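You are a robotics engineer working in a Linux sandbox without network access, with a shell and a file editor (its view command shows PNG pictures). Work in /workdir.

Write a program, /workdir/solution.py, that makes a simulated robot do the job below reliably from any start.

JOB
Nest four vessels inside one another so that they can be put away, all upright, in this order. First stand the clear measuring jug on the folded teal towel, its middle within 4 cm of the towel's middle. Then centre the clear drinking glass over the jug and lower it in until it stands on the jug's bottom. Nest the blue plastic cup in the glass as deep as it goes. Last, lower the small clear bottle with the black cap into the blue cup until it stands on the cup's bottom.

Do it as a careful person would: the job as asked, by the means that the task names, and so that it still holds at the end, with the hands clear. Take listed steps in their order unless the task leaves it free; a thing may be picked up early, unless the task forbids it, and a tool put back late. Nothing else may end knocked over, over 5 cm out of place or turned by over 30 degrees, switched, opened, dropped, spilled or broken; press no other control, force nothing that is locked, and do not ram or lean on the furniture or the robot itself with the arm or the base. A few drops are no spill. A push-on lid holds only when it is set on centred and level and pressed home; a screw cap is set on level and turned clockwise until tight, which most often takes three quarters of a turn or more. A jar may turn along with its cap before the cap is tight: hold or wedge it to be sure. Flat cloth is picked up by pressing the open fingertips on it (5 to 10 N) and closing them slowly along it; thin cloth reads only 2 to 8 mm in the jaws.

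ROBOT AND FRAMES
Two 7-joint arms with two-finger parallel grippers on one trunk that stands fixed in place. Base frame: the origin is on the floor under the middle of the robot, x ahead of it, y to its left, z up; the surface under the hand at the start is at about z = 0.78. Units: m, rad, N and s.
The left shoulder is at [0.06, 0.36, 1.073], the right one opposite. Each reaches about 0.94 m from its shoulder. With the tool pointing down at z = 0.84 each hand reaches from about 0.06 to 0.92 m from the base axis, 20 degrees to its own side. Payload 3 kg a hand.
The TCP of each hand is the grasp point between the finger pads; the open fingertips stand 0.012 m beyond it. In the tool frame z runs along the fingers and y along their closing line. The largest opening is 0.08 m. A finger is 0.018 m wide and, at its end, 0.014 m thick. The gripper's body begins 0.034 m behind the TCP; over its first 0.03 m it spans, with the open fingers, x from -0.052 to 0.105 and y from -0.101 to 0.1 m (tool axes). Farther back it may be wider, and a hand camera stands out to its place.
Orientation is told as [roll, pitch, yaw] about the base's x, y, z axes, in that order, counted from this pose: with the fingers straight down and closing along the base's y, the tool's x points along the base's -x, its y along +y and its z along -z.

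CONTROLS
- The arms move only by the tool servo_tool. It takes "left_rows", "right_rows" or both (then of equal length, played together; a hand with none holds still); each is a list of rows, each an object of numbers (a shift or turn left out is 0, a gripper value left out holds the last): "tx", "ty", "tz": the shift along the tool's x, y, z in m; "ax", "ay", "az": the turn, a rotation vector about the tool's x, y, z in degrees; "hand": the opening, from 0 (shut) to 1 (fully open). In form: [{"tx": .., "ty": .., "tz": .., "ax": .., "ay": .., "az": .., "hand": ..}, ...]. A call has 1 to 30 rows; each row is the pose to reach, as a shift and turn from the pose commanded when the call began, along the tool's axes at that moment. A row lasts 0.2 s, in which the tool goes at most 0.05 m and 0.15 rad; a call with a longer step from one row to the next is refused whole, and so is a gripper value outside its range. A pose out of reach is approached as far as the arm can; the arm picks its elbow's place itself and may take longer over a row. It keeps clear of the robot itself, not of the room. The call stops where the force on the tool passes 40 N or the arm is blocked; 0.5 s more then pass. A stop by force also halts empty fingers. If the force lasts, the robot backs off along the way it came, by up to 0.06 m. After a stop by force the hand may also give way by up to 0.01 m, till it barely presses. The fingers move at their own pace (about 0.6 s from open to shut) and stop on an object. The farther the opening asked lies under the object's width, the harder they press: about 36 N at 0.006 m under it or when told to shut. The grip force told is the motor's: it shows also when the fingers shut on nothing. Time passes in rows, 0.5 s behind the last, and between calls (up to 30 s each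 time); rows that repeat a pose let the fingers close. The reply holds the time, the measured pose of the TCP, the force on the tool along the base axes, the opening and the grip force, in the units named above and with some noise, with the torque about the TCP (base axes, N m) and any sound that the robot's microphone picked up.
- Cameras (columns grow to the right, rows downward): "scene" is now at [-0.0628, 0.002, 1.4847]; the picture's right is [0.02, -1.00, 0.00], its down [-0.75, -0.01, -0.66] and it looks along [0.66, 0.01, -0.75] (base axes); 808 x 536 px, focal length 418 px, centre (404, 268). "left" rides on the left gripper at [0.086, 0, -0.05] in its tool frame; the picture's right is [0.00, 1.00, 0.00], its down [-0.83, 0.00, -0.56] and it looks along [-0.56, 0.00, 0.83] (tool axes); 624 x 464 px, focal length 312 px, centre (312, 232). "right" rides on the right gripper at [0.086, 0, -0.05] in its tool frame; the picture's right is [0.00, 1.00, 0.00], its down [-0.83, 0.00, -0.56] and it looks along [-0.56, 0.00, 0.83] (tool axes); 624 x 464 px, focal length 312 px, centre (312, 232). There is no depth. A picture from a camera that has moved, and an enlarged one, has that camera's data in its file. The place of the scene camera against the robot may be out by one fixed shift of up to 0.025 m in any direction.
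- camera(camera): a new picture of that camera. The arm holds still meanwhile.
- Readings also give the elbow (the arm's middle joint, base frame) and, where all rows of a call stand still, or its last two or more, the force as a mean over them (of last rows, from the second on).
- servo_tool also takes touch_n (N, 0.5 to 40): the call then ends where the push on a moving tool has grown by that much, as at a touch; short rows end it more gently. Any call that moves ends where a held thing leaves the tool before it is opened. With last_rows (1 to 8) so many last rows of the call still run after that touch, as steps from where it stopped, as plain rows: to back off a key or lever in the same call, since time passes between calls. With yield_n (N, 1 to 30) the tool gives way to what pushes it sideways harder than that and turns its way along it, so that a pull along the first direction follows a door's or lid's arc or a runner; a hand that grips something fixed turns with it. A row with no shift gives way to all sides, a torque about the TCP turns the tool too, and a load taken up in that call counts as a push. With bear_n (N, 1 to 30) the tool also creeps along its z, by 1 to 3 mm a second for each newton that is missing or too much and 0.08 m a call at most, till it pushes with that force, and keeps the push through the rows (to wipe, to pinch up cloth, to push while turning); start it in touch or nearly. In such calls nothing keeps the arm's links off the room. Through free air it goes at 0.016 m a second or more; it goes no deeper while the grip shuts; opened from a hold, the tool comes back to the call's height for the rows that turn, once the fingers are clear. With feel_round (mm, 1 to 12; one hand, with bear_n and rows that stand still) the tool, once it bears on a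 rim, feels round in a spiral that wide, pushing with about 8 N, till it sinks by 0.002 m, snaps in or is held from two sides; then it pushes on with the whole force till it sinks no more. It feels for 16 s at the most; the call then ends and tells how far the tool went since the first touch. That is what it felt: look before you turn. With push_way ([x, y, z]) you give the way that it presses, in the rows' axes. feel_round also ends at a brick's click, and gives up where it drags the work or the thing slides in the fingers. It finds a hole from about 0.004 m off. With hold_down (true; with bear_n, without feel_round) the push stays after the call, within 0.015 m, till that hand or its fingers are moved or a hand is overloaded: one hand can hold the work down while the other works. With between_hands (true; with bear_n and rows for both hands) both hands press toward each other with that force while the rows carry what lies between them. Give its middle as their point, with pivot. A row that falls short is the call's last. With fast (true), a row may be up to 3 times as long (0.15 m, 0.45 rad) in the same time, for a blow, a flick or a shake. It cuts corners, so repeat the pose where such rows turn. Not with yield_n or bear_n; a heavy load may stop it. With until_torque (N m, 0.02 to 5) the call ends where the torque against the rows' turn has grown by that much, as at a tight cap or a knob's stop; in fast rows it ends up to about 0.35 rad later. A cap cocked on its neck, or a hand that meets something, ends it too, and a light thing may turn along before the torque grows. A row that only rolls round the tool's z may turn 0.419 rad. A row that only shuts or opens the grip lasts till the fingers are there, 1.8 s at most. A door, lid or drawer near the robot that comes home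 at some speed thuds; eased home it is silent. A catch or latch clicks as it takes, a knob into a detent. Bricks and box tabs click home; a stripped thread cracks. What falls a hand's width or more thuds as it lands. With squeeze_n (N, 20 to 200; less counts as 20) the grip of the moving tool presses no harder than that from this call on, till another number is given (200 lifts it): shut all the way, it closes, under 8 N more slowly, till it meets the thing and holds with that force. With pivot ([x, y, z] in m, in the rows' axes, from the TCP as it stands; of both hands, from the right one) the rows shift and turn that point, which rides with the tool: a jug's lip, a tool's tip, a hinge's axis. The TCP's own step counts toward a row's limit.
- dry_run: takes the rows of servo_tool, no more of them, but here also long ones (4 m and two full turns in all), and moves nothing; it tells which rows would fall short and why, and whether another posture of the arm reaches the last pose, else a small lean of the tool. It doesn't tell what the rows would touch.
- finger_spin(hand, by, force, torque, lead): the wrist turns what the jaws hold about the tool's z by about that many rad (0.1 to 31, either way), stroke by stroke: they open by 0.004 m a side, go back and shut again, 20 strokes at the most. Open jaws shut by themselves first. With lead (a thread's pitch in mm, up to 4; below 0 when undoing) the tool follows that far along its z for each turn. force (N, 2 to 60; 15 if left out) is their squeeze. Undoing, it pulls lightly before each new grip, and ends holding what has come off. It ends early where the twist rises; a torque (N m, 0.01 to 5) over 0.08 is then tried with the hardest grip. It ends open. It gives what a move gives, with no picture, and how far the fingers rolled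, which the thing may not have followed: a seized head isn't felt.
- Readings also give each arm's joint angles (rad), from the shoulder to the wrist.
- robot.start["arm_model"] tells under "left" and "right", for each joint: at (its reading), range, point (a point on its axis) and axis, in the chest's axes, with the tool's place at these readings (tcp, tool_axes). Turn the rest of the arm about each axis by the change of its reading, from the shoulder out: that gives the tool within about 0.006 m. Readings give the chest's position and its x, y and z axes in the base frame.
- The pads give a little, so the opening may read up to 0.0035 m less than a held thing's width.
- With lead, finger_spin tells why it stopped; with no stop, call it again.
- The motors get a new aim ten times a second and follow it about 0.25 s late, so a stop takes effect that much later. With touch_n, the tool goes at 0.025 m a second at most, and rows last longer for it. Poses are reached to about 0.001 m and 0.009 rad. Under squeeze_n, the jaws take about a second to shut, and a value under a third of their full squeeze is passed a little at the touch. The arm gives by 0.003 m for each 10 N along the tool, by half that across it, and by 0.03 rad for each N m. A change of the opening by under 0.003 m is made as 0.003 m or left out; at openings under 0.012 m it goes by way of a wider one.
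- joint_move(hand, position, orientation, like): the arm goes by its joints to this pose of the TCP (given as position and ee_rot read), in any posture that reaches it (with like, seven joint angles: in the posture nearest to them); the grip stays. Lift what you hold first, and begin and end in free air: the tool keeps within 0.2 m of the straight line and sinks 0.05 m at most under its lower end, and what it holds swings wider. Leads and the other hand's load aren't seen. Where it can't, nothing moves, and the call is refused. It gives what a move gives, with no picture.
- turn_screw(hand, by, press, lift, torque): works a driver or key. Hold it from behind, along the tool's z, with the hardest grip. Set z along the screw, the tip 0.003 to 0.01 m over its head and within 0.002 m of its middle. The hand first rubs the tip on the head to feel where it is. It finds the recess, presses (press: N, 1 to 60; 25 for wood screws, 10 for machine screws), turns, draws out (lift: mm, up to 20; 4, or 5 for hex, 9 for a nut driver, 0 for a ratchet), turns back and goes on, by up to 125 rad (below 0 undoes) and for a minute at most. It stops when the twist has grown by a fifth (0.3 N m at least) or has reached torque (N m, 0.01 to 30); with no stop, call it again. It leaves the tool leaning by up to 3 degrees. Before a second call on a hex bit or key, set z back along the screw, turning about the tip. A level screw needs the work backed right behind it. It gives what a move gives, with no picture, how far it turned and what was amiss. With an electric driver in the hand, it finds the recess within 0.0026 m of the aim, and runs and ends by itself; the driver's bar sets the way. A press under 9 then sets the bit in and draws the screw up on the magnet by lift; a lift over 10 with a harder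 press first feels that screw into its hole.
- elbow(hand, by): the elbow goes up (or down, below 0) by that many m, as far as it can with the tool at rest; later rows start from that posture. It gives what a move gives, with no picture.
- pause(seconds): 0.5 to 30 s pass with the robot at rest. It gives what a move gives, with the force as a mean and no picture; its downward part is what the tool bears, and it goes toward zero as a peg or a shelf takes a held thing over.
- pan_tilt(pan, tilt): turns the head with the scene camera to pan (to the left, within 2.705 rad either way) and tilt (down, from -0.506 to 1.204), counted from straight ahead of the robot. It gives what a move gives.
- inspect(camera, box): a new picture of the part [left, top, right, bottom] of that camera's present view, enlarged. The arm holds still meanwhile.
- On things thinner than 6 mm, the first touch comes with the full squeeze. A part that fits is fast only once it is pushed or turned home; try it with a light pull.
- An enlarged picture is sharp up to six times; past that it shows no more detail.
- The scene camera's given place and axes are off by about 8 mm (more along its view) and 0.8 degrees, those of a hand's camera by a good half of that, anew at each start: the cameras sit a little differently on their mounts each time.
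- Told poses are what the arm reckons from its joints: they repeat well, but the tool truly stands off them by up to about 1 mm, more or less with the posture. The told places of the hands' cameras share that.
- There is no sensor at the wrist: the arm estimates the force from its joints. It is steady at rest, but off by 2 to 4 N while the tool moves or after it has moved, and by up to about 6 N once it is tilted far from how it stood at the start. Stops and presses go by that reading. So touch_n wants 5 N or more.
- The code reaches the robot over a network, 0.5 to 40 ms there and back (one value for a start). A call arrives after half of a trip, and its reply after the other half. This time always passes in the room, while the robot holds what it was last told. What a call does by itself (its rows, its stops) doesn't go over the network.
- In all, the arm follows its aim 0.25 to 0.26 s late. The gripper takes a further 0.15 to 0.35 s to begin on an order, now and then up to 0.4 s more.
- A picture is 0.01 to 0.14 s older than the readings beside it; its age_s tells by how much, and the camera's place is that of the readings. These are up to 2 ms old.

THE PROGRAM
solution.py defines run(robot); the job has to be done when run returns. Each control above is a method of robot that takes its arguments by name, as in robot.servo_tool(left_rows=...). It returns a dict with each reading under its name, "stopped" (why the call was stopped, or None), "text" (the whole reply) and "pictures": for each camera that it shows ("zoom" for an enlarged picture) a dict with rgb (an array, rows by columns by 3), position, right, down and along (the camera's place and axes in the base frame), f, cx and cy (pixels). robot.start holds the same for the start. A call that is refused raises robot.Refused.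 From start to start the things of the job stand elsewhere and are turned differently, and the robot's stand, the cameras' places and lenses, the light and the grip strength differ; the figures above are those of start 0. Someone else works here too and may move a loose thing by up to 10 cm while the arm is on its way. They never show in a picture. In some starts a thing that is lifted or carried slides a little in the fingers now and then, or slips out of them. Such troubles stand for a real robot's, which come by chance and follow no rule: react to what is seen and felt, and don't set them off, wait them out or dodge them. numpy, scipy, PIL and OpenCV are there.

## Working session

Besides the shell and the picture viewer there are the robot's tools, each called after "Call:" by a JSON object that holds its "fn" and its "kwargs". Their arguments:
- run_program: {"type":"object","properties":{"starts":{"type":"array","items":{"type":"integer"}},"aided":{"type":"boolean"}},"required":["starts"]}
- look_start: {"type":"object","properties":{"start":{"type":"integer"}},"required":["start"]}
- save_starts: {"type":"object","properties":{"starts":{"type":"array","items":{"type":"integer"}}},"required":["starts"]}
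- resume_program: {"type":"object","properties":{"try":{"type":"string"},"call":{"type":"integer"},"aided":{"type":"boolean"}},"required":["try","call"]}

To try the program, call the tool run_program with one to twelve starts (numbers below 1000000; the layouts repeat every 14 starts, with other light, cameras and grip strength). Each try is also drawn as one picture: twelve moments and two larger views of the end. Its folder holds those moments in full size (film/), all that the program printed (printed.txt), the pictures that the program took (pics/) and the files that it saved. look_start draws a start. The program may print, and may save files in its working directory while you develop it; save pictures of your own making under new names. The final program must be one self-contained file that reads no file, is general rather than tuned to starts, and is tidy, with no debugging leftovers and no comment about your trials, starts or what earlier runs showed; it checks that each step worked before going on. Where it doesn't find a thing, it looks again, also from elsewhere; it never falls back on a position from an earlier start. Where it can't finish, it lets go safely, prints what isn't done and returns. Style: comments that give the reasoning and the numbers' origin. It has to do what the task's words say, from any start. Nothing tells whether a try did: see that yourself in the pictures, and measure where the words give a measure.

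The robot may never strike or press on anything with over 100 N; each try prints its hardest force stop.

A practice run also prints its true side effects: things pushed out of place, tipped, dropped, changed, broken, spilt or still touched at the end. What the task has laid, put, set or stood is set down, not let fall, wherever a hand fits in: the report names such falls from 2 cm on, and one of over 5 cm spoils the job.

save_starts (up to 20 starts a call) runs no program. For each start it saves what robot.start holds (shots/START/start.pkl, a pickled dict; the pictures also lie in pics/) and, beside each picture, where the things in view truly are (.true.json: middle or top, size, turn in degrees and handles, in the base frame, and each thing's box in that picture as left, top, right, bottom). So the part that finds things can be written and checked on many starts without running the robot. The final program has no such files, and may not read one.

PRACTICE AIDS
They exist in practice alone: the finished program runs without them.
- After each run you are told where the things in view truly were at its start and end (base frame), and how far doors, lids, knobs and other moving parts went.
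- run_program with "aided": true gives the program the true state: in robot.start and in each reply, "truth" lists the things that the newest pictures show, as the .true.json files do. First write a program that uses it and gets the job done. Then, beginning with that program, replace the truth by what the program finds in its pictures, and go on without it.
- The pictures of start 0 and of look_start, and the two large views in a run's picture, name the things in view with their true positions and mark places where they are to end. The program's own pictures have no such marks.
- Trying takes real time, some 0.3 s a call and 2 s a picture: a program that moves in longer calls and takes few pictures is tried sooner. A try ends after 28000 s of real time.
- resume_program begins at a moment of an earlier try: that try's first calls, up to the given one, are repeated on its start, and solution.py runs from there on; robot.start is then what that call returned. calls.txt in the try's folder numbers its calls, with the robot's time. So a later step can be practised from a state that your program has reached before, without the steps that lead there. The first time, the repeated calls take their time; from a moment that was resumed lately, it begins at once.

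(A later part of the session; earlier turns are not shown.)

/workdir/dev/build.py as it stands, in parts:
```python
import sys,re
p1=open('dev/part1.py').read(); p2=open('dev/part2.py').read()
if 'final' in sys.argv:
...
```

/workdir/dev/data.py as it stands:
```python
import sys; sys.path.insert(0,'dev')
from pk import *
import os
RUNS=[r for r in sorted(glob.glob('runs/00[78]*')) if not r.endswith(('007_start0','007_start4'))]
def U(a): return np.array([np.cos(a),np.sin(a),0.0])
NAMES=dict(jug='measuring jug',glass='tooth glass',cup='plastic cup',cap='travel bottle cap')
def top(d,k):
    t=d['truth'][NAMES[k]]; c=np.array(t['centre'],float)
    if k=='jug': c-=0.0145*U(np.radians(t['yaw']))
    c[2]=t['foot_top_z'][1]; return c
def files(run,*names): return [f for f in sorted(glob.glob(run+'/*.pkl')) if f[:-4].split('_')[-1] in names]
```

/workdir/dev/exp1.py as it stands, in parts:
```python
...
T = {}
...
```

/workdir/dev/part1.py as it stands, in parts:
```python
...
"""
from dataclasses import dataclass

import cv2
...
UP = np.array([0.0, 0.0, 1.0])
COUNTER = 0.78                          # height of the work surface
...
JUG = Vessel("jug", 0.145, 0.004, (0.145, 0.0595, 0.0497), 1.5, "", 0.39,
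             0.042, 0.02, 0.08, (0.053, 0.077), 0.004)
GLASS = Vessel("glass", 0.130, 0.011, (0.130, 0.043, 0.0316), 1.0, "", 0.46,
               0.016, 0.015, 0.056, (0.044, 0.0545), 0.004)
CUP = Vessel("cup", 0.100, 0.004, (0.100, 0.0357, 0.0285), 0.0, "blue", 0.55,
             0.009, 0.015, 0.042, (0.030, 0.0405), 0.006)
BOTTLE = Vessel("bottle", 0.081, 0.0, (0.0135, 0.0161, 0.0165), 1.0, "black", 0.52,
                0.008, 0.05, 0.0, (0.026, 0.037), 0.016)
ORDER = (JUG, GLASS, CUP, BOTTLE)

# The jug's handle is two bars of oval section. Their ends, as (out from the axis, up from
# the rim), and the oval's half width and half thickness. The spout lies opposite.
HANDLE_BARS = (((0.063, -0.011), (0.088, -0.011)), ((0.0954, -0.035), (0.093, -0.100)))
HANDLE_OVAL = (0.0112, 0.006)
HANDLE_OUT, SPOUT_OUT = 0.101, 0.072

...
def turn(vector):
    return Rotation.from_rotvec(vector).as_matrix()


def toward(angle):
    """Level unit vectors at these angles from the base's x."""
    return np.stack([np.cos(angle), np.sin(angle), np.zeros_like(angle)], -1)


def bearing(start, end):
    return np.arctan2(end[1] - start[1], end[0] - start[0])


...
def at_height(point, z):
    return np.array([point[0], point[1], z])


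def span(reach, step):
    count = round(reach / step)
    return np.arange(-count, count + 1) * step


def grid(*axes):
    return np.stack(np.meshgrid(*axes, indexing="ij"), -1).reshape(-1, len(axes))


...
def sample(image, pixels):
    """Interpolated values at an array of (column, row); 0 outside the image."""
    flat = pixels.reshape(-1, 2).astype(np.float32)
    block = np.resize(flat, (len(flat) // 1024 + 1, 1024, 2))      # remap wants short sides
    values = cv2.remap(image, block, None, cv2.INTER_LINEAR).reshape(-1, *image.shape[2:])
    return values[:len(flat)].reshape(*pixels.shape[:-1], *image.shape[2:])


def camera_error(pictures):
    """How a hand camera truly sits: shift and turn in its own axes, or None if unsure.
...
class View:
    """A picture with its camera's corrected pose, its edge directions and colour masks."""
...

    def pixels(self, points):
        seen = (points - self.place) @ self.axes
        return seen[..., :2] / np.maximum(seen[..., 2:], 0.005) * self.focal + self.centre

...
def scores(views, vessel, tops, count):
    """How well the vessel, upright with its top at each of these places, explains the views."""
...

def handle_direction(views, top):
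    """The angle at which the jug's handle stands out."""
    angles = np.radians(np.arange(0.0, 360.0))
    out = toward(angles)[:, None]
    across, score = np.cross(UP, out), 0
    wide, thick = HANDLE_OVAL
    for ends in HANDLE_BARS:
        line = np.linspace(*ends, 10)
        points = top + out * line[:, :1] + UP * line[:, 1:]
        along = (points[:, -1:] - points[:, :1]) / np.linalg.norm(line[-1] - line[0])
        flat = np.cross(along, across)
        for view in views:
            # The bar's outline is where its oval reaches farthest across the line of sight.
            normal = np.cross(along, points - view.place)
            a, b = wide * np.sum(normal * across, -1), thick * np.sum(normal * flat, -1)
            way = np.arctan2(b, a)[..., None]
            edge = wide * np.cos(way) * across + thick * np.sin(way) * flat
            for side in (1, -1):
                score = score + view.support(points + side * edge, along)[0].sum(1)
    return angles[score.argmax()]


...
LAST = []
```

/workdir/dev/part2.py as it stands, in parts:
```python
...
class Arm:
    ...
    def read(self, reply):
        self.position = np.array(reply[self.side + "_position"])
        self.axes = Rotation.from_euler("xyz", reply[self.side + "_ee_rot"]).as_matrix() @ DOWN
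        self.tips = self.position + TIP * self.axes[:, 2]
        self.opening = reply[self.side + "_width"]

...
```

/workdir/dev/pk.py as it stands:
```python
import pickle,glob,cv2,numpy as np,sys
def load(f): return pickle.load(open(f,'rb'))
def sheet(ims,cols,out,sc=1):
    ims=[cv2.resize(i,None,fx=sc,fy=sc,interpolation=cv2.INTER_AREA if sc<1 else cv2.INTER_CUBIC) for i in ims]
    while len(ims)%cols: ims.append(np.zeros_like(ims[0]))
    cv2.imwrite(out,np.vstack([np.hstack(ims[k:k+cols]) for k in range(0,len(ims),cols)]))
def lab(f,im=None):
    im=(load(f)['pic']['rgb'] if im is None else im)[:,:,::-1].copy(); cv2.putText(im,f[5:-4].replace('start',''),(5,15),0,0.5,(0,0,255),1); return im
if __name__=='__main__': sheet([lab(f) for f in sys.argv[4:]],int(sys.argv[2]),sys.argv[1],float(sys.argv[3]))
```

Call:
{"fn": "resume_program", "kwargs": {"try": "runs/014_start23", "call": 89, "aided": true}}

```text
start 23: the program ran to its end; ended at 305 s after 133 calls; force stops 0; side effects: none; picture: runs/018_start23/film.png
truly, at the start (base frame, m): measuring jug middle [0.687, 0.424, 0.852], turned -161.0 degrees; folded hand towel middle [0.733, 0.097, 0.807], turned 63.0 degrees; tooth glass middle [0.757, -0.197, 0.845], turned 51.0 degrees; plastic cup middle [0.811, -0.364, 0.83], turned 46.0 degrees; travel bottle middle [0.66, -0.35, 0.819], turned 180.0 degrees; travel bottle cap middle [0.66, -0.35, 0.854], turned 180.0 degrees
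truly, at the end (base frame, m): measuring jug middle [0.709, 0.087, 0.908], turned 165.0 degrees; folded hand towel middle [0.733, 0.097, 0.807], turned 63.0 degrees; tooth glass middle [0.722, 0.08, 0.904], turned 70.0 degrees; plastic cup middle [0.722, 0.08, 0.9], turned 72.0 degrees; travel bottle middle [0.653, -0.352, 0.819], turned -2.0 degrees; travel bottle cap middle [0.653, -0.352, 0.854], turned -2.0 degrees; thursday lid middle [0.897, -0.35, 0.806], turned to -0.0 degrees (shut 0.0, open 115.0); wednesday lid middle [0.897, -0.32, 0.806], turned to -0.0 degrees (shut 0.0, open 115.0); friday lid middle [0.897, -0.38, 0.806], turned to -0.0 degrees (shut 0.0, open 115.0); tuesday lid middle [0.897, -0.29, 0.806], turned to -0.0 degrees (shut 0.0, open 115.0); saturday lid middle [0.897, -0.41, 0.806], turned to -0.0 degrees (shut 0.0, open 115.0); monday lid middle [0.897, -0.26, 0.806], turned to -0.0 degrees (shut 0.0, open 115.0); sunday lid middle [0.897, -0.44, 0.806], turned to -0.0 degrees (shut 0.0, open 115.0); weekly pill box middle [0.9, -0.35, 0.792], turned 180.0 degrees; nail brush middle [0.87, -0.56, 0.797], turned -160.0 degrees; sponge middle [0.88, -0.13, 0.796]
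truly, parts that move: thursday lid turns from 0 (shut) to 115 (open) degrees: -0 at the start, -0 to -0 on the way, -0 at the end; friday lid turns from 0 (shut) to 115 (open) degrees: -0 at the start, -0 to -0 on the way, -0 at the end; wednesday lid turns from 0 (shut) to 115 (open) degrees: -0 at the start, -0 to -0 on the way, -0 at the end; saturday lid turns from 0 (shut) to 115 (open) degrees: -0 at the start, -0 to -0 on the way, -0 at the end; tuesday lid turns from 0 (shut) to 115 (open) degrees: -0 at the start, -0 to -0 on the way, -0 at the end; sunday lid turns from 0 (shut) to 115 (open) degrees: -0 at the start, -0 to -0 on the way, -0 at the end; monday lid turns from 0 (shut) to 115 (open) degrees: -0 at the start, -0 to -0 on the way, -0 at the end; right top drawer slides from 0 (shut) to 380 (open) mm: 0 at the start, 0 to 0 on the way, 0 at the end
```

```bash
cd /workdir && grep -v "survey\|0.62, -0\.[235]*, 1.16" runs/018_start23/log.txt | cut -c1-175 | tail -n 72; python3 - <<'EOF'
import pickle,glob,cv2,numpy as np
fs=sorted(glob.glob('runs/018_start23/*.pkl')); print([f.split('/')[-1][:-4] for f in fs])
sel=[f for f in fs if any(k in f for k in('hover','tilt','upright','down'))]
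sel=sel[:3]+sel[4:7]
g=[cv2.putText(pickle.load(open(f,'rb'))['pic']['rgb'][...,::-1].copy(),f.split('/')[-1],(5,18),0,0.6,(0,0,255),2) for f in sel]
cv2.imwrite('/tmp/m1.png',np.vstack([np.hstack(g[:3]),np.hstack(g[3:6])]))
EOF
```

```text
right go [0.7382, -0.2696, 0.794] tw -60 lean 0.0/0.0 err [0.1, -0.1, -0.6] tipz 0.7934 w 0.06 F [-0.6, -0.6, -1.0] t 187.4 
right fingers 0.0 tipz 0.7934 -> 0.0319 F [-0.4, -0.5, -0.4] t 189.0 
right go [0.737, -0.268, 0.834] tw -60 lean 0.0/0.0 err [0.4, -0.1, -0.1] tipz 0.8339 w 0.0319 F [-0.6, -0.4, -2.0] t 190.1 
      held [ 0.714 -0.239  0.845] [ 0.735 -0.266  0.845] tilt 90
right go [0.62, -0.45, 0.834] tw 0 lean 0.0/0.0 err [-0.1, -0.0, 0.4] tipz 0.8344 w 0.0319 F [-0.5, -0.9, 0.2] t 191.8 
right go [0.62, -0.45, 0.834] tw -120 lean 0.0/0.0 err [0.0, -0.1, -0.1] tipz 0.8339 w 0.0319 F [0.6, 0.6, -1.1] t 195.4 
right go [0.62, -0.45, 0.784] tw -120 lean 0.0/0.0 err [0.2, -0.3, 9.0] tipz 0.7930 w 0.0319 F [1.7, -0.3, 1.9] t 198.4  (right hand): the force on the tool changed by as much
right fingers 0.06 tipz 0.7930 -> 0.06 F [1.7, 0.0, 2.0] t 199.5 
      laid [ 0.644 -0.421  0.804] [ 0.621 -0.448  0.804] tilt 90
right go [0.62, -0.45, 0.9] tw -120 lean 0.0/0.0 err [-0.3, 0.9, -0.1] tipz 0.8999 w 0.06 F [1.5, 0.3, 0.7] t 200.6 
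right go [0.62, -0.45, 0.98] tw 0 lean 0.0/0.0 err [0.1, -0.0, 0.2] tipz 0.9802 w 0.06 F [-0.1, 0.4, 0.4] t 204.3 
right go [0.6201, -0.45, 1.0102] tw 0 lean 0.1/0.1 err [0.1, -0.4, -0.0] tipz 1.0102 w 0.06 F [-0.8, -1.3, 1.1] t 205.6 
right go [0.6202, -0.4503, 1.03] tw 0 lean 0.1/0.1 err [-0.0, 0.1, -0.6] tipz 1.0294 w 0.06 F [-0.1, -0.5, 1.4] t 206.3 
right fingers 0.08 tipz 1.1604 -> 0.0798 F [0.6, -1.0, 1.6] t 209.5 
right go [0.621, -0.448, 0.964] tw 0 lean 0.0/0.0 err [-0.3, -0.8, -0.4] tipz 0.9636 w 0.0798 F [0.3, 0.1, 0.9] t 213.9 
      above [ 0.644 -0.421  0.804] [ 0.621 -0.448  0.804] tilt 90
right go [0.621, -0.448, 0.864] tw 58 lean 0.0/0.0 err [-0.2, 0.0, -0.8] tipz 0.8632 w 0.0798 F [0.8, -0.8, 1.0] t 216.0 
      hover [ 0.644 -0.421  0.804] [ 0.621 -0.448  0.804] tilt 90
right fingers 0.06 tipz 0.8631 -> 0.06 F [0.4, -0.7, 0.8] t 217.1 
right go [0.6197, -0.4495, 0.794] tw 58 lean 0.0/0.0 err [-0.3, 0.4, 0.2] tipz 0.7942 w 0.06 F [0.0, -0.7, 1.3] t 220.4 
right fingers 0.0 tipz 0.7942 -> 0.0319 F [0.0, -0.6, 1.4] t 221.7 
right go [0.621, -0.448, 0.834] tw 58 lean 0.0/0.0 err [-0.5, 0.0, -0.5] tipz 0.8335 w 0.0319 F [2.0, 0.5, -1.3] t 222.6 
      held [ 0.645 -0.419  0.843] [ 0.622 -0.446  0.843] tilt 90
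right go [0.76, -0.4, 0.834] tw 0 lean 0.0/0.0 err [0.7, -0.0, 1.5] tipz 0.8355 w 0.0319 F [0.4, 0.7, 0.0] t 225.4 
right go [0.76, -0.4, 0.834] tw -51 lean 0.0/0.0 err [-0.2, -1.6, -0.2] tipz 0.8338 w 0.0319 F [0.7, 0.7, 0.8] t 227.3 
right go [0.76, -0.4, 0.784] tw -51 lean 0.0/0.0 err [0.0, 0.7, 10.0] tipz 0.7940 w 0.0319 F [0.3, -0.1, 1.7] t 230.3  (right hand): the force on the tool changed by as much a
right fingers 0.06 tipz 0.7941 -> 0.06 F [-0.2, 0.0, 2.0] t 231.9 
      laid [ 0.782 -0.431  0.804] [ 0.761 -0.402  0.804] tilt 90
right go [0.76, -0.4, 0.9] tw -51 lean 0.0/0.0 err [-0.3, -0.2, -0.8] tipz 0.8992 w 0.06 F [0.2, -1.3, -0.8] t 233.1 
right go [0.76, -0.4, 0.98] tw 0 lean 0.0/0.0 err [-0.1, 0.9, 0.4] tipz 0.9804 w 0.06 F [0.5, -0.2, -0.6] t 235.0 
right go [0.7599, -0.3991, 1.0104] tw 0 lean 0.1/0.1 err [0.1, -0.4, 0.1] tipz 1.0105 w 0.06 F [0.4, 0.9, -0.5] t 236.3 
right go [0.76, -0.3995, 1.03] tw 0 lean 0.1/0.1 err [0.3, -0.1, -0.3] tipz 1.0297 w 0.06 F [0.5, 0.1, 0.5] t 237.0 
right fingers 0.08 tipz 1.1599 -> 0.0798 F [0.5, -1.2, 0.0] t 240.0 
right go [0.761, -0.402, 0.964] tw 0 lean 0.0/0.0 err [-0.5, -0.3, 0.2] tipz 0.9642 w 0.0798 F [0.3, 0.1, 1.9] t 244.5 
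      above [ 0.782 -0.431  0.804] [ 0.761 -0.402  0.804] tilt 90
right go [0.761, -0.402, 0.864] tw -51 lean 0.0/0.0 err [-0.5, 0.1, -1.2] tipz 0.8628 w 0.0798 F [0.5, -1.3, 1.7] t 246.4 
      hover [ 0.782 -0.431  0.804] [ 0.761 -0.402  0.804] tilt 90
right fingers 0.06 tipz 0.8634 -> 0.06 F [0.9, -0.2, 1.7] t 247.6 
right go [0.7598, -0.4004, 0.794] tw -51 lean 0.0/0.0 err [-0.4, -0.2, 0.5] tipz 0.7945 w 0.06 F [-0.3, -0.7, 1.4] t 250.9 
right fingers 0.0 tipz 0.7943 -> 0.0319 F [-0.6, -0.7, 0.6] t 252.7 
right go [0.761, -0.402, 0.834] tw -51 lean 0.0/0.0 err [0.2, 0.1, -0.7] tipz 0.8333 w 0.0319 F [0.2, 0.1, -0.8] t 253.6 
      held [ 0.783 -0.433  0.843] [ 0.762 -0.405  0.843] tilt 90
right go [0.66, -0.35, 0.834] tw 0 lean 0.0/0.0 err [-0.2, 0.0, 0.5] tipz 0.8345 w 0.0319 F [0.3, 0.3, 0.6] t 255.6 
right go [0.66, -0.35, 0.834] tw -91 lean 0.0/0.0 err [0.3, -0.6, -0.6] tipz 0.8334 w 0.0319 F [0.9, -0.3, -0.8] t 258.5 
right go [0.66, -0.35, 0.784] tw -91 lean 0.0/0.0 err [0.3, -0.3, 9.8] tipz 0.7938 w 0.0319 F [2.1, -2.0, 1.6] t 261.5  (right hand): the force on the tool changed by as much 
right fingers 0.06 tipz 0.7939 -> 0.06 F [1.9, -1.9, 2.4] t 262.6 
      laid [ 0.66  -0.389  0.804] [ 0.66  -0.354  0.804] tilt 90
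right go [0.66, -0.35, 0.9] tw -91 lean 0.0/0.0 err [-0.3, 0.6, 0.5] tipz 0.9005 w 0.06 F [0.2, -2.1, 1.6] t 263.9 
right go [0.66, -0.35, 0.98] tw 0 lean 0.0/0.0 err [0.2, -0.3, 0.3] tipz 0.9803 w 0.06 F [0.6, -0.8, 2.0] t 266.8 
right go [0.6602, -0.3503, 1.0103] tw -0 lean -0.1/-0.1 err [0.4, 0.3, -0.3] tipz 1.0100 w 0.06 F [1.2, -2.0, 1.8] t 268.1 
right go [0.6606, -0.35, 1.03] tw -0 lean -0.1/-0.1 err [0.4, -0.2, 0.0] tipz 1.0300 w 0.06 F [0.6, -1.1, 1.0] t 268.8 
right fingers 0.08 tipz 1.1606 -> 0.0798 F [0.2, -2.1, 1.8] t 271.6 
right go [0.66, -0.354, 0.964] tw 0 lean 0.0/0.0 err [-1.5, -2.8, -1.4] tipz 0.9626 w 0.0798 F [0.3, -0.1, -0.6] t 277.6 
      above [ 0.66  -0.389  0.804] [ 0.66  -0.354  0.804] tilt 90
right go [0.66, -0.3154, 0.85] tw 89 lean -40.0/-40.0 err [-0.3, 0.0, 0.6] tipz 0.8506 w 0.0798 F [1.3, -1.6, 0.7] t 280.8 
      tilted [ 0.66  -0.389  0.804] [ 0.66  -0.354  0.804] tilt 90
right fingers 0.06 tipz 0.8508 -> 0.06 F [1.1, -1.4, 0.5] t 281.9 
right go [0.66, -0.3578, 0.7971] tw 89 lean -40.0/-40.0 err [0.4, 0.2, 0.1] tipz 0.7972 w 0.06 F [-0.9, -0.8, 0.0] t 285.2 
right fingers 0.0 tipz 0.7971 -> 0.0319 F [-0.9, -1.3, 0.2] t 286.6 
      tiltheld [ 0.66  -0.389  0.804] [ 0.66  -0.354  0.804] tilt 90
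right go [0.66, -0.35, 0.89] tw 89 lean -40.0/-40.0 err [0.2, 0.8, -1.1] tipz 0.8889 w 0.0319 F [-0.9, -0.4, 0.2] t 288.8 
      lifted [ 0.661 -0.38   0.896] [ 0.66  -0.345  0.896] tilt 90
right go [0.66, -0.35, 0.89] tw 0 lean 50.0/50.0 err [0.4, -0.2, 0.4] tipz 0.8904 w 0.0319 F [1.3, -3.2, 0.7] t 294.0 
      upright [ 0.653 -0.351  0.86 ] [ 0.653 -0.351  0.895] tilt 1
right go [0.66, -0.35, 0.84] tw 0 lean 50.0/50.0 err [-0.4, -0.0, 8.8] tipz 0.8488 w 0.0319 F [2.6, -3.5, 2.2] t 297.1  (right hand): the force on the tool changed by as much 
      down [ 0.653 -0.351  0.819] [ 0.653 -0.35   0.854] tilt 1
right fingers 0.06 tipz 0.8488 -> 0.06 F [2.5, -3.4, 1.8] t 298.2 
right go [0.6596, -0.3501, 0.8788] tw -0 lean 49.8/49.8 err [-0.0, 0.0, 0.9] tipz 0.8797 w 0.06 F [2.6, -3.0, 1.5] t 299.5 
right go [0.6596, -0.3501, 1.03] tw -0 lean 49.8/49.8 err [-0.3, -1.3, -0.1] tipz 1.0299 w 0.06 F [2.6, -3.4, 1.9] t 301.4 
right go [0.66, -0.35, 1.03] tw 0 lean 0.0/0.0 err [-0.8, 0.4, -0.4] tipz 1.0296 w 0.06 F [0.7, -1.8, 0.2] t 303.6 
right fingers 0.08 tipz 1.0297 -> 0.0802 F [0.3, -1.3, 0.3] t 304.7 
      end [ 0.653 -0.352  0.819] [ 0.653 -0.352  0.854] tilt 0
['01_survey', '02_survey', '03_survey', '04_above', '05_hover', '06_held', '07_laid', '08_survey', '09_survey', '10_survey', '11_above', '12_hover', '13_held', '14_laid', '15_survey', '16_survey', '17_survey', '18_above', '19_hover', '20_held', '21_laid', '22_survey', '23_survey', '24_survey', '25_above', '26_hover', '27_held', '28_laid', '29_survey', '30_survey', '31_survey', '32_above', '33_tilted', '34_tiltheld', '35_lifted', '36_upright', '37_down', '38_end']
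```

View /tmp/m1.png

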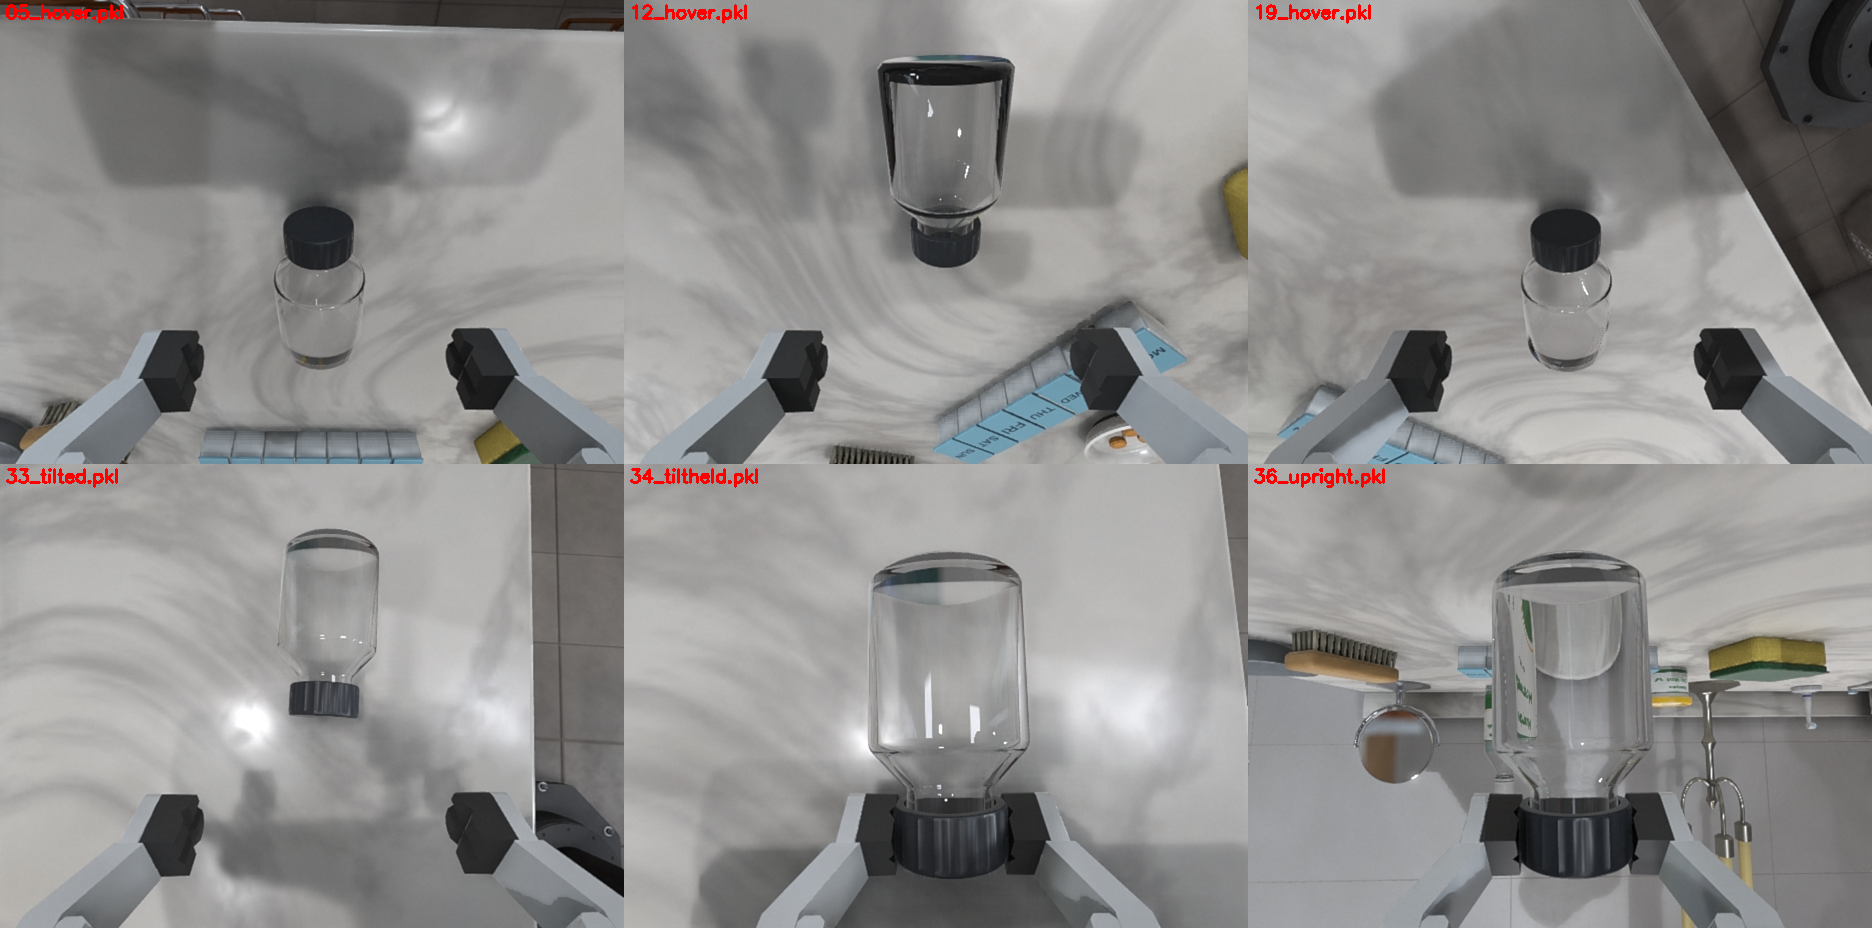

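```bash
cd /workdir && python3 - <<'EOF'
s=open('dev/part1.py').read()
def rep(a,b):
    global s
    assert s.count(a)==1,(s.count(a),a)
    s=s.replace(a,b)
rep("from dataclasses import dataclass\n","from copy import copy\nfrom dataclasses import dataclass, replace\n")
rep('''ORDER = (JUG, GLASS, CUP, BOTTLE)
''','''ORDER = (JUG, GLASS, CUP, BOTTLE)

# A fallen bottle is matched by its cap and by its body, which begins 29 mm below the top.
BODY_RADIUS, BODY_START = 0.024, 0.029
FALLEN_PARTS = ((0.0, replace(BOTTLE, colour="")),
                (BODY_START, replace(BOTTLE, colour="", cone=(0.05, BODY_RADIUS, BODY_RADIUS))))
''')
rep('''    def pixels(self, points):
        seen = (points - self.place)''','''    def turned(self, rotation):
        """The same picture in a world that is turned about its origin."""
        other = copy(self)
        other.place, other.axes = rotation @ self.place, rotation @ self.axes
        return other

    def pixels(self, points):
        seen = (points - self.place)''')
rep('''def handle_direction(views, top):''','''def locate_fallen(views, around, reach):
    """For the bottle lying on the counter: its cap's middle and the way that points, or None."""
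    step = 3 * min(np.linalg.norm(v.place - around) / v.focal for v in views)
    reach_x, reach_y = np.broadcast_to(reach, 2)
    caps = at_height(around, COUNTER + BODY_RADIUS) + grid(span(reach_x, step), span(reach_y, step), [0])
    # Only black spots of about the cap's size are worth trying in every direction.
    rings = caps[:, None, None] + np.array([0.005, 0.028])[:, None, None] * toward(np.arange(6.0))
    black = sum(sample(view.masks["black"], view.pixels(rings)) for view in views).mean(2)
    caps = caps[np.argsort(black[:, 1] - black[:, 0])[:600]]

    def best(caps, angles, count):
        values = np.zeros((len(angles), len(caps)))
        for row, angle in zip(values, angles):
            stand = turn(np.cross(toward(angle), UP) * np.pi / 2)
            upright, tops = [view.turned(stand) for view in views], caps @ stand.T + UP * BOTTLE.cone[0] / 2
            row += np.mean([scores(upright, part, tops - UP * down, count)
                            for down, part in FALLEN_PARTS], 0)
        i, k = np.unravel_index(values.argmax(), values.shape)
        return caps[k], angles[i], values.max()

    cap, angle, _ = best(caps, np.radians(np.arange(0, 360, 6)), 24)
    cap, angle, value = best(cap + grid(span(1.5 * step, step / 3), span(1.5 * step, step / 3), [0]),
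                             angle + np.radians(span(6, 1)), 64)
    LAST[:] = [value, cap, angle]
    return (cap, angle) if value > 0.4 else None


def handle_direction(views, top):''')
open('dev/part1.py','w').write(s)
EOF
cat > dev/tf.py <<'EOF'
import sys; sys.path.insert(0,'dev')
from data import *; from part1 import *
import time
np.set_printoptions(linewidth=200,precision=1,suppress=True,floatmode='fixed',sign=' ')
X=pickle.load(open('/tmp/X2.pkl','rb'))
def test(ds,err,reach,tag):
    vs=[View(d['pic'],err[d['side']]) for d in ds]; T=ds[-1]['truth']
    b,c=np.array(T['travel bottle']['centre']),np.array(T['travel bottle cap']['centre'])
    t0=time.time(); locate_fallen(vs,np.array([0.75,0,0.78]) if reach>0.3 else c+[0.3*reach,-0.2*reach,0],(0.25,0.7) if reach>0.3 else reach)
    v,cap,a=LAST
    print(tag,'%.2f'%v,(cap-c)[:2]*1e3,'%.0f'%np.degrees((a-bearing(b,c)+np.pi)%(2*np.pi)-np.pi),'%.1fs'%(time.time()-t0),flush=True)
for run in sys.argv[1:]:
    if run=='neg':
        for run in RUNS:
            test([load(f) for f in files(run,'survey')],{s:X[run,s] for s in('left','right')},0.4,run)
        continue
    S=files(run,'survey'); err={'right':camera_error([load(f)['pic'] for f in S[:3]])}
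    for k in range(0,len(S),3): test([load(f) for f in S[k:k+3]],err,0.4,'survey')
    for f in files(run,'above'): test([load(f)],err,0.13,'above')
    for f in files(run,'hover','tilted'): test([load(f)],err,0.02,'hover')
EOF
python3 dev/tf.py runs/018_start23 neg
```

```text
survey 0.44 [ 2.8 -0.2] 2 1.1s
survey 0.45 [ 2.6  0.4] 1 1.1s
survey 0.44 [ 4.0  0.1] 1 1.1s
survey 0.46 [ 4.7  0.0] 0 1.2s
survey 0.47 [ 1.4 -0.3] 2 1.2s
above 0.57 [ 1.1 -0.4] 0 0.4s
above 0.36 [ 0.6  0.1] -179 0.4s
above 0.58 [ 1.8 -0.4] 1 0.4s
above 0.56 [ 1.8 -0.4] 0 0.4s
above 0.52 [ 0.4  1.1] 3 0.4s
hover 0.71 [ 1.6 -0.6] 0 0.4s
hover 0.54 [ 0.0  1.0] 1 0.3s
hover 0.68 [ 1.7 -0.1] 0 0.4s
hover 0.72 [ 2.1 -1.1] 0 0.4s
hover 0.57 [ 0.7  0.8] 0 0.4s
runs/007_start1 0.27 [ 239.1  732.6] -171 2.4s
runs/007_start2 0.33 [-130.9  827.5] 2 2.3s
runs/007_start3 0.36 [-133.2 -143.5] -1 2.3s
runs/007_start5 0.27 [ 237.4  731.5] -173 2.3s
runs/007_start8 0.25 [ 215.7  198.4] -102 2.3s
runs/008_start0 0.32 [-130.3  418.4] 1 2.3s
runs/008_start10 0.31 [-133.6  849.3] 0 2.3s
runs/008_start13 0.35 [-153.9  553.1] 0 2.3s
runs/008_start4 0.32 [-130.3  760.5] -6 2.3s
runs/008_start7 0.33 [-134.6  845.7] 2 2.3s
```

```bash
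cd /workdir && cat > /tmp/tw.py <<'EOF'
import sys; sys.path.insert(0,'dev')
from data import *; from part1 import *
import part1
X=pickle.load(open('/tmp/X2.pkl','rb'))
run='runs/018_start23'; S=files(run,'survey'); e=camera_error([load(f)['pic'] for f in S[:3]])
pos=[[View(load(f)['pic'],e) for f in S[k:k+3]] for k in range(0,len(S),3)]
hov=[(View(load(f)['pic'],e),np.array(load(f)['truth']['travel bottle cap']['centre'])) for f in files(run,'hover','tilted')]
neg=[[View(load(f)['pic'],X[r,load(f)['side']]) for f in files(r,'survey')] for r in RUNS[::2]]
def sc(vs,a=np.array([0.75,0,0.78]),r=(0.25,0.7)): locate_fallen(vs,a,r); return LAST[0]
for fc,fb,start,L,r in ((1,1,0.029,0.05,0.024),(1,3,0.029,0.05,0.024),(3,3,0.029,0.05,0.024),(2,6,0.029,0.05,0.024),(2,6,0.029,0.048,0.0235),(2,6,0.029,0.052,0.0235),(2,6,0.027,0.052,0.023)):
    part1.FALLEN_PARTS=((0.0,replace(BOTTLE,colour='',flanks=fc)),(start,replace(BOTTLE,colour='',flanks=fb,cone=(L,r,r))))
    print(fc,fb,start,L,r,np.round([sc(v) for v in pos],2),np.round([sc([v],c,0.02) for v,c in hov],2),np.round([sc(v) for v in neg],2),flush=True)
EOF
python3 /tmp/tw.py
```

```text
1 1 0.029 0.05 0.024 [0.44 0.45 0.44 0.46 0.47] [0.71 0.54 0.67 0.72 0.56] [0.27 0.36 0.25 0.31 0.32]
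1 3 0.029 0.05 0.024 [0.53 0.53 0.53 0.52 0.54] [0.76 0.6  0.73 0.76 0.68] [0.32 0.32 0.33 0.29 0.33]
3 3 0.029 0.05 0.024 [0.6  0.58 0.59 0.57 0.59] [0.77 0.66 0.74 0.77 0.71] [0.36 0.33 0.34 0.32 0.38]
2 6 0.029 0.05 0.024 [0.62 0.6  0.61 0.57 0.61] [0.79 0.67 0.76 0.78 0.75] [0.37 0.36 0.36 0.33 0.39]
2 6 0.029 0.048 0.0235 [0.58 0.56 0.59 0.58 0.59] [0.79 0.71 0.76 0.78 0.7 ] [0.38 0.37 0.37 0.33 0.39]
2 6 0.029 0.052 0.0235 [0.63 0.62 0.62 0.6  0.61] [0.8  0.7  0.77 0.78 0.71] [0.37 0.36 0.37 0.33 0.39]
2 6 0.027 0.052 0.023 [0.6  0.56 0.56 0.59 0.6 ] [0.76 0.64 0.73 0.77 0.65] [0.38 0.36 0.38 0.33 0.39]
```

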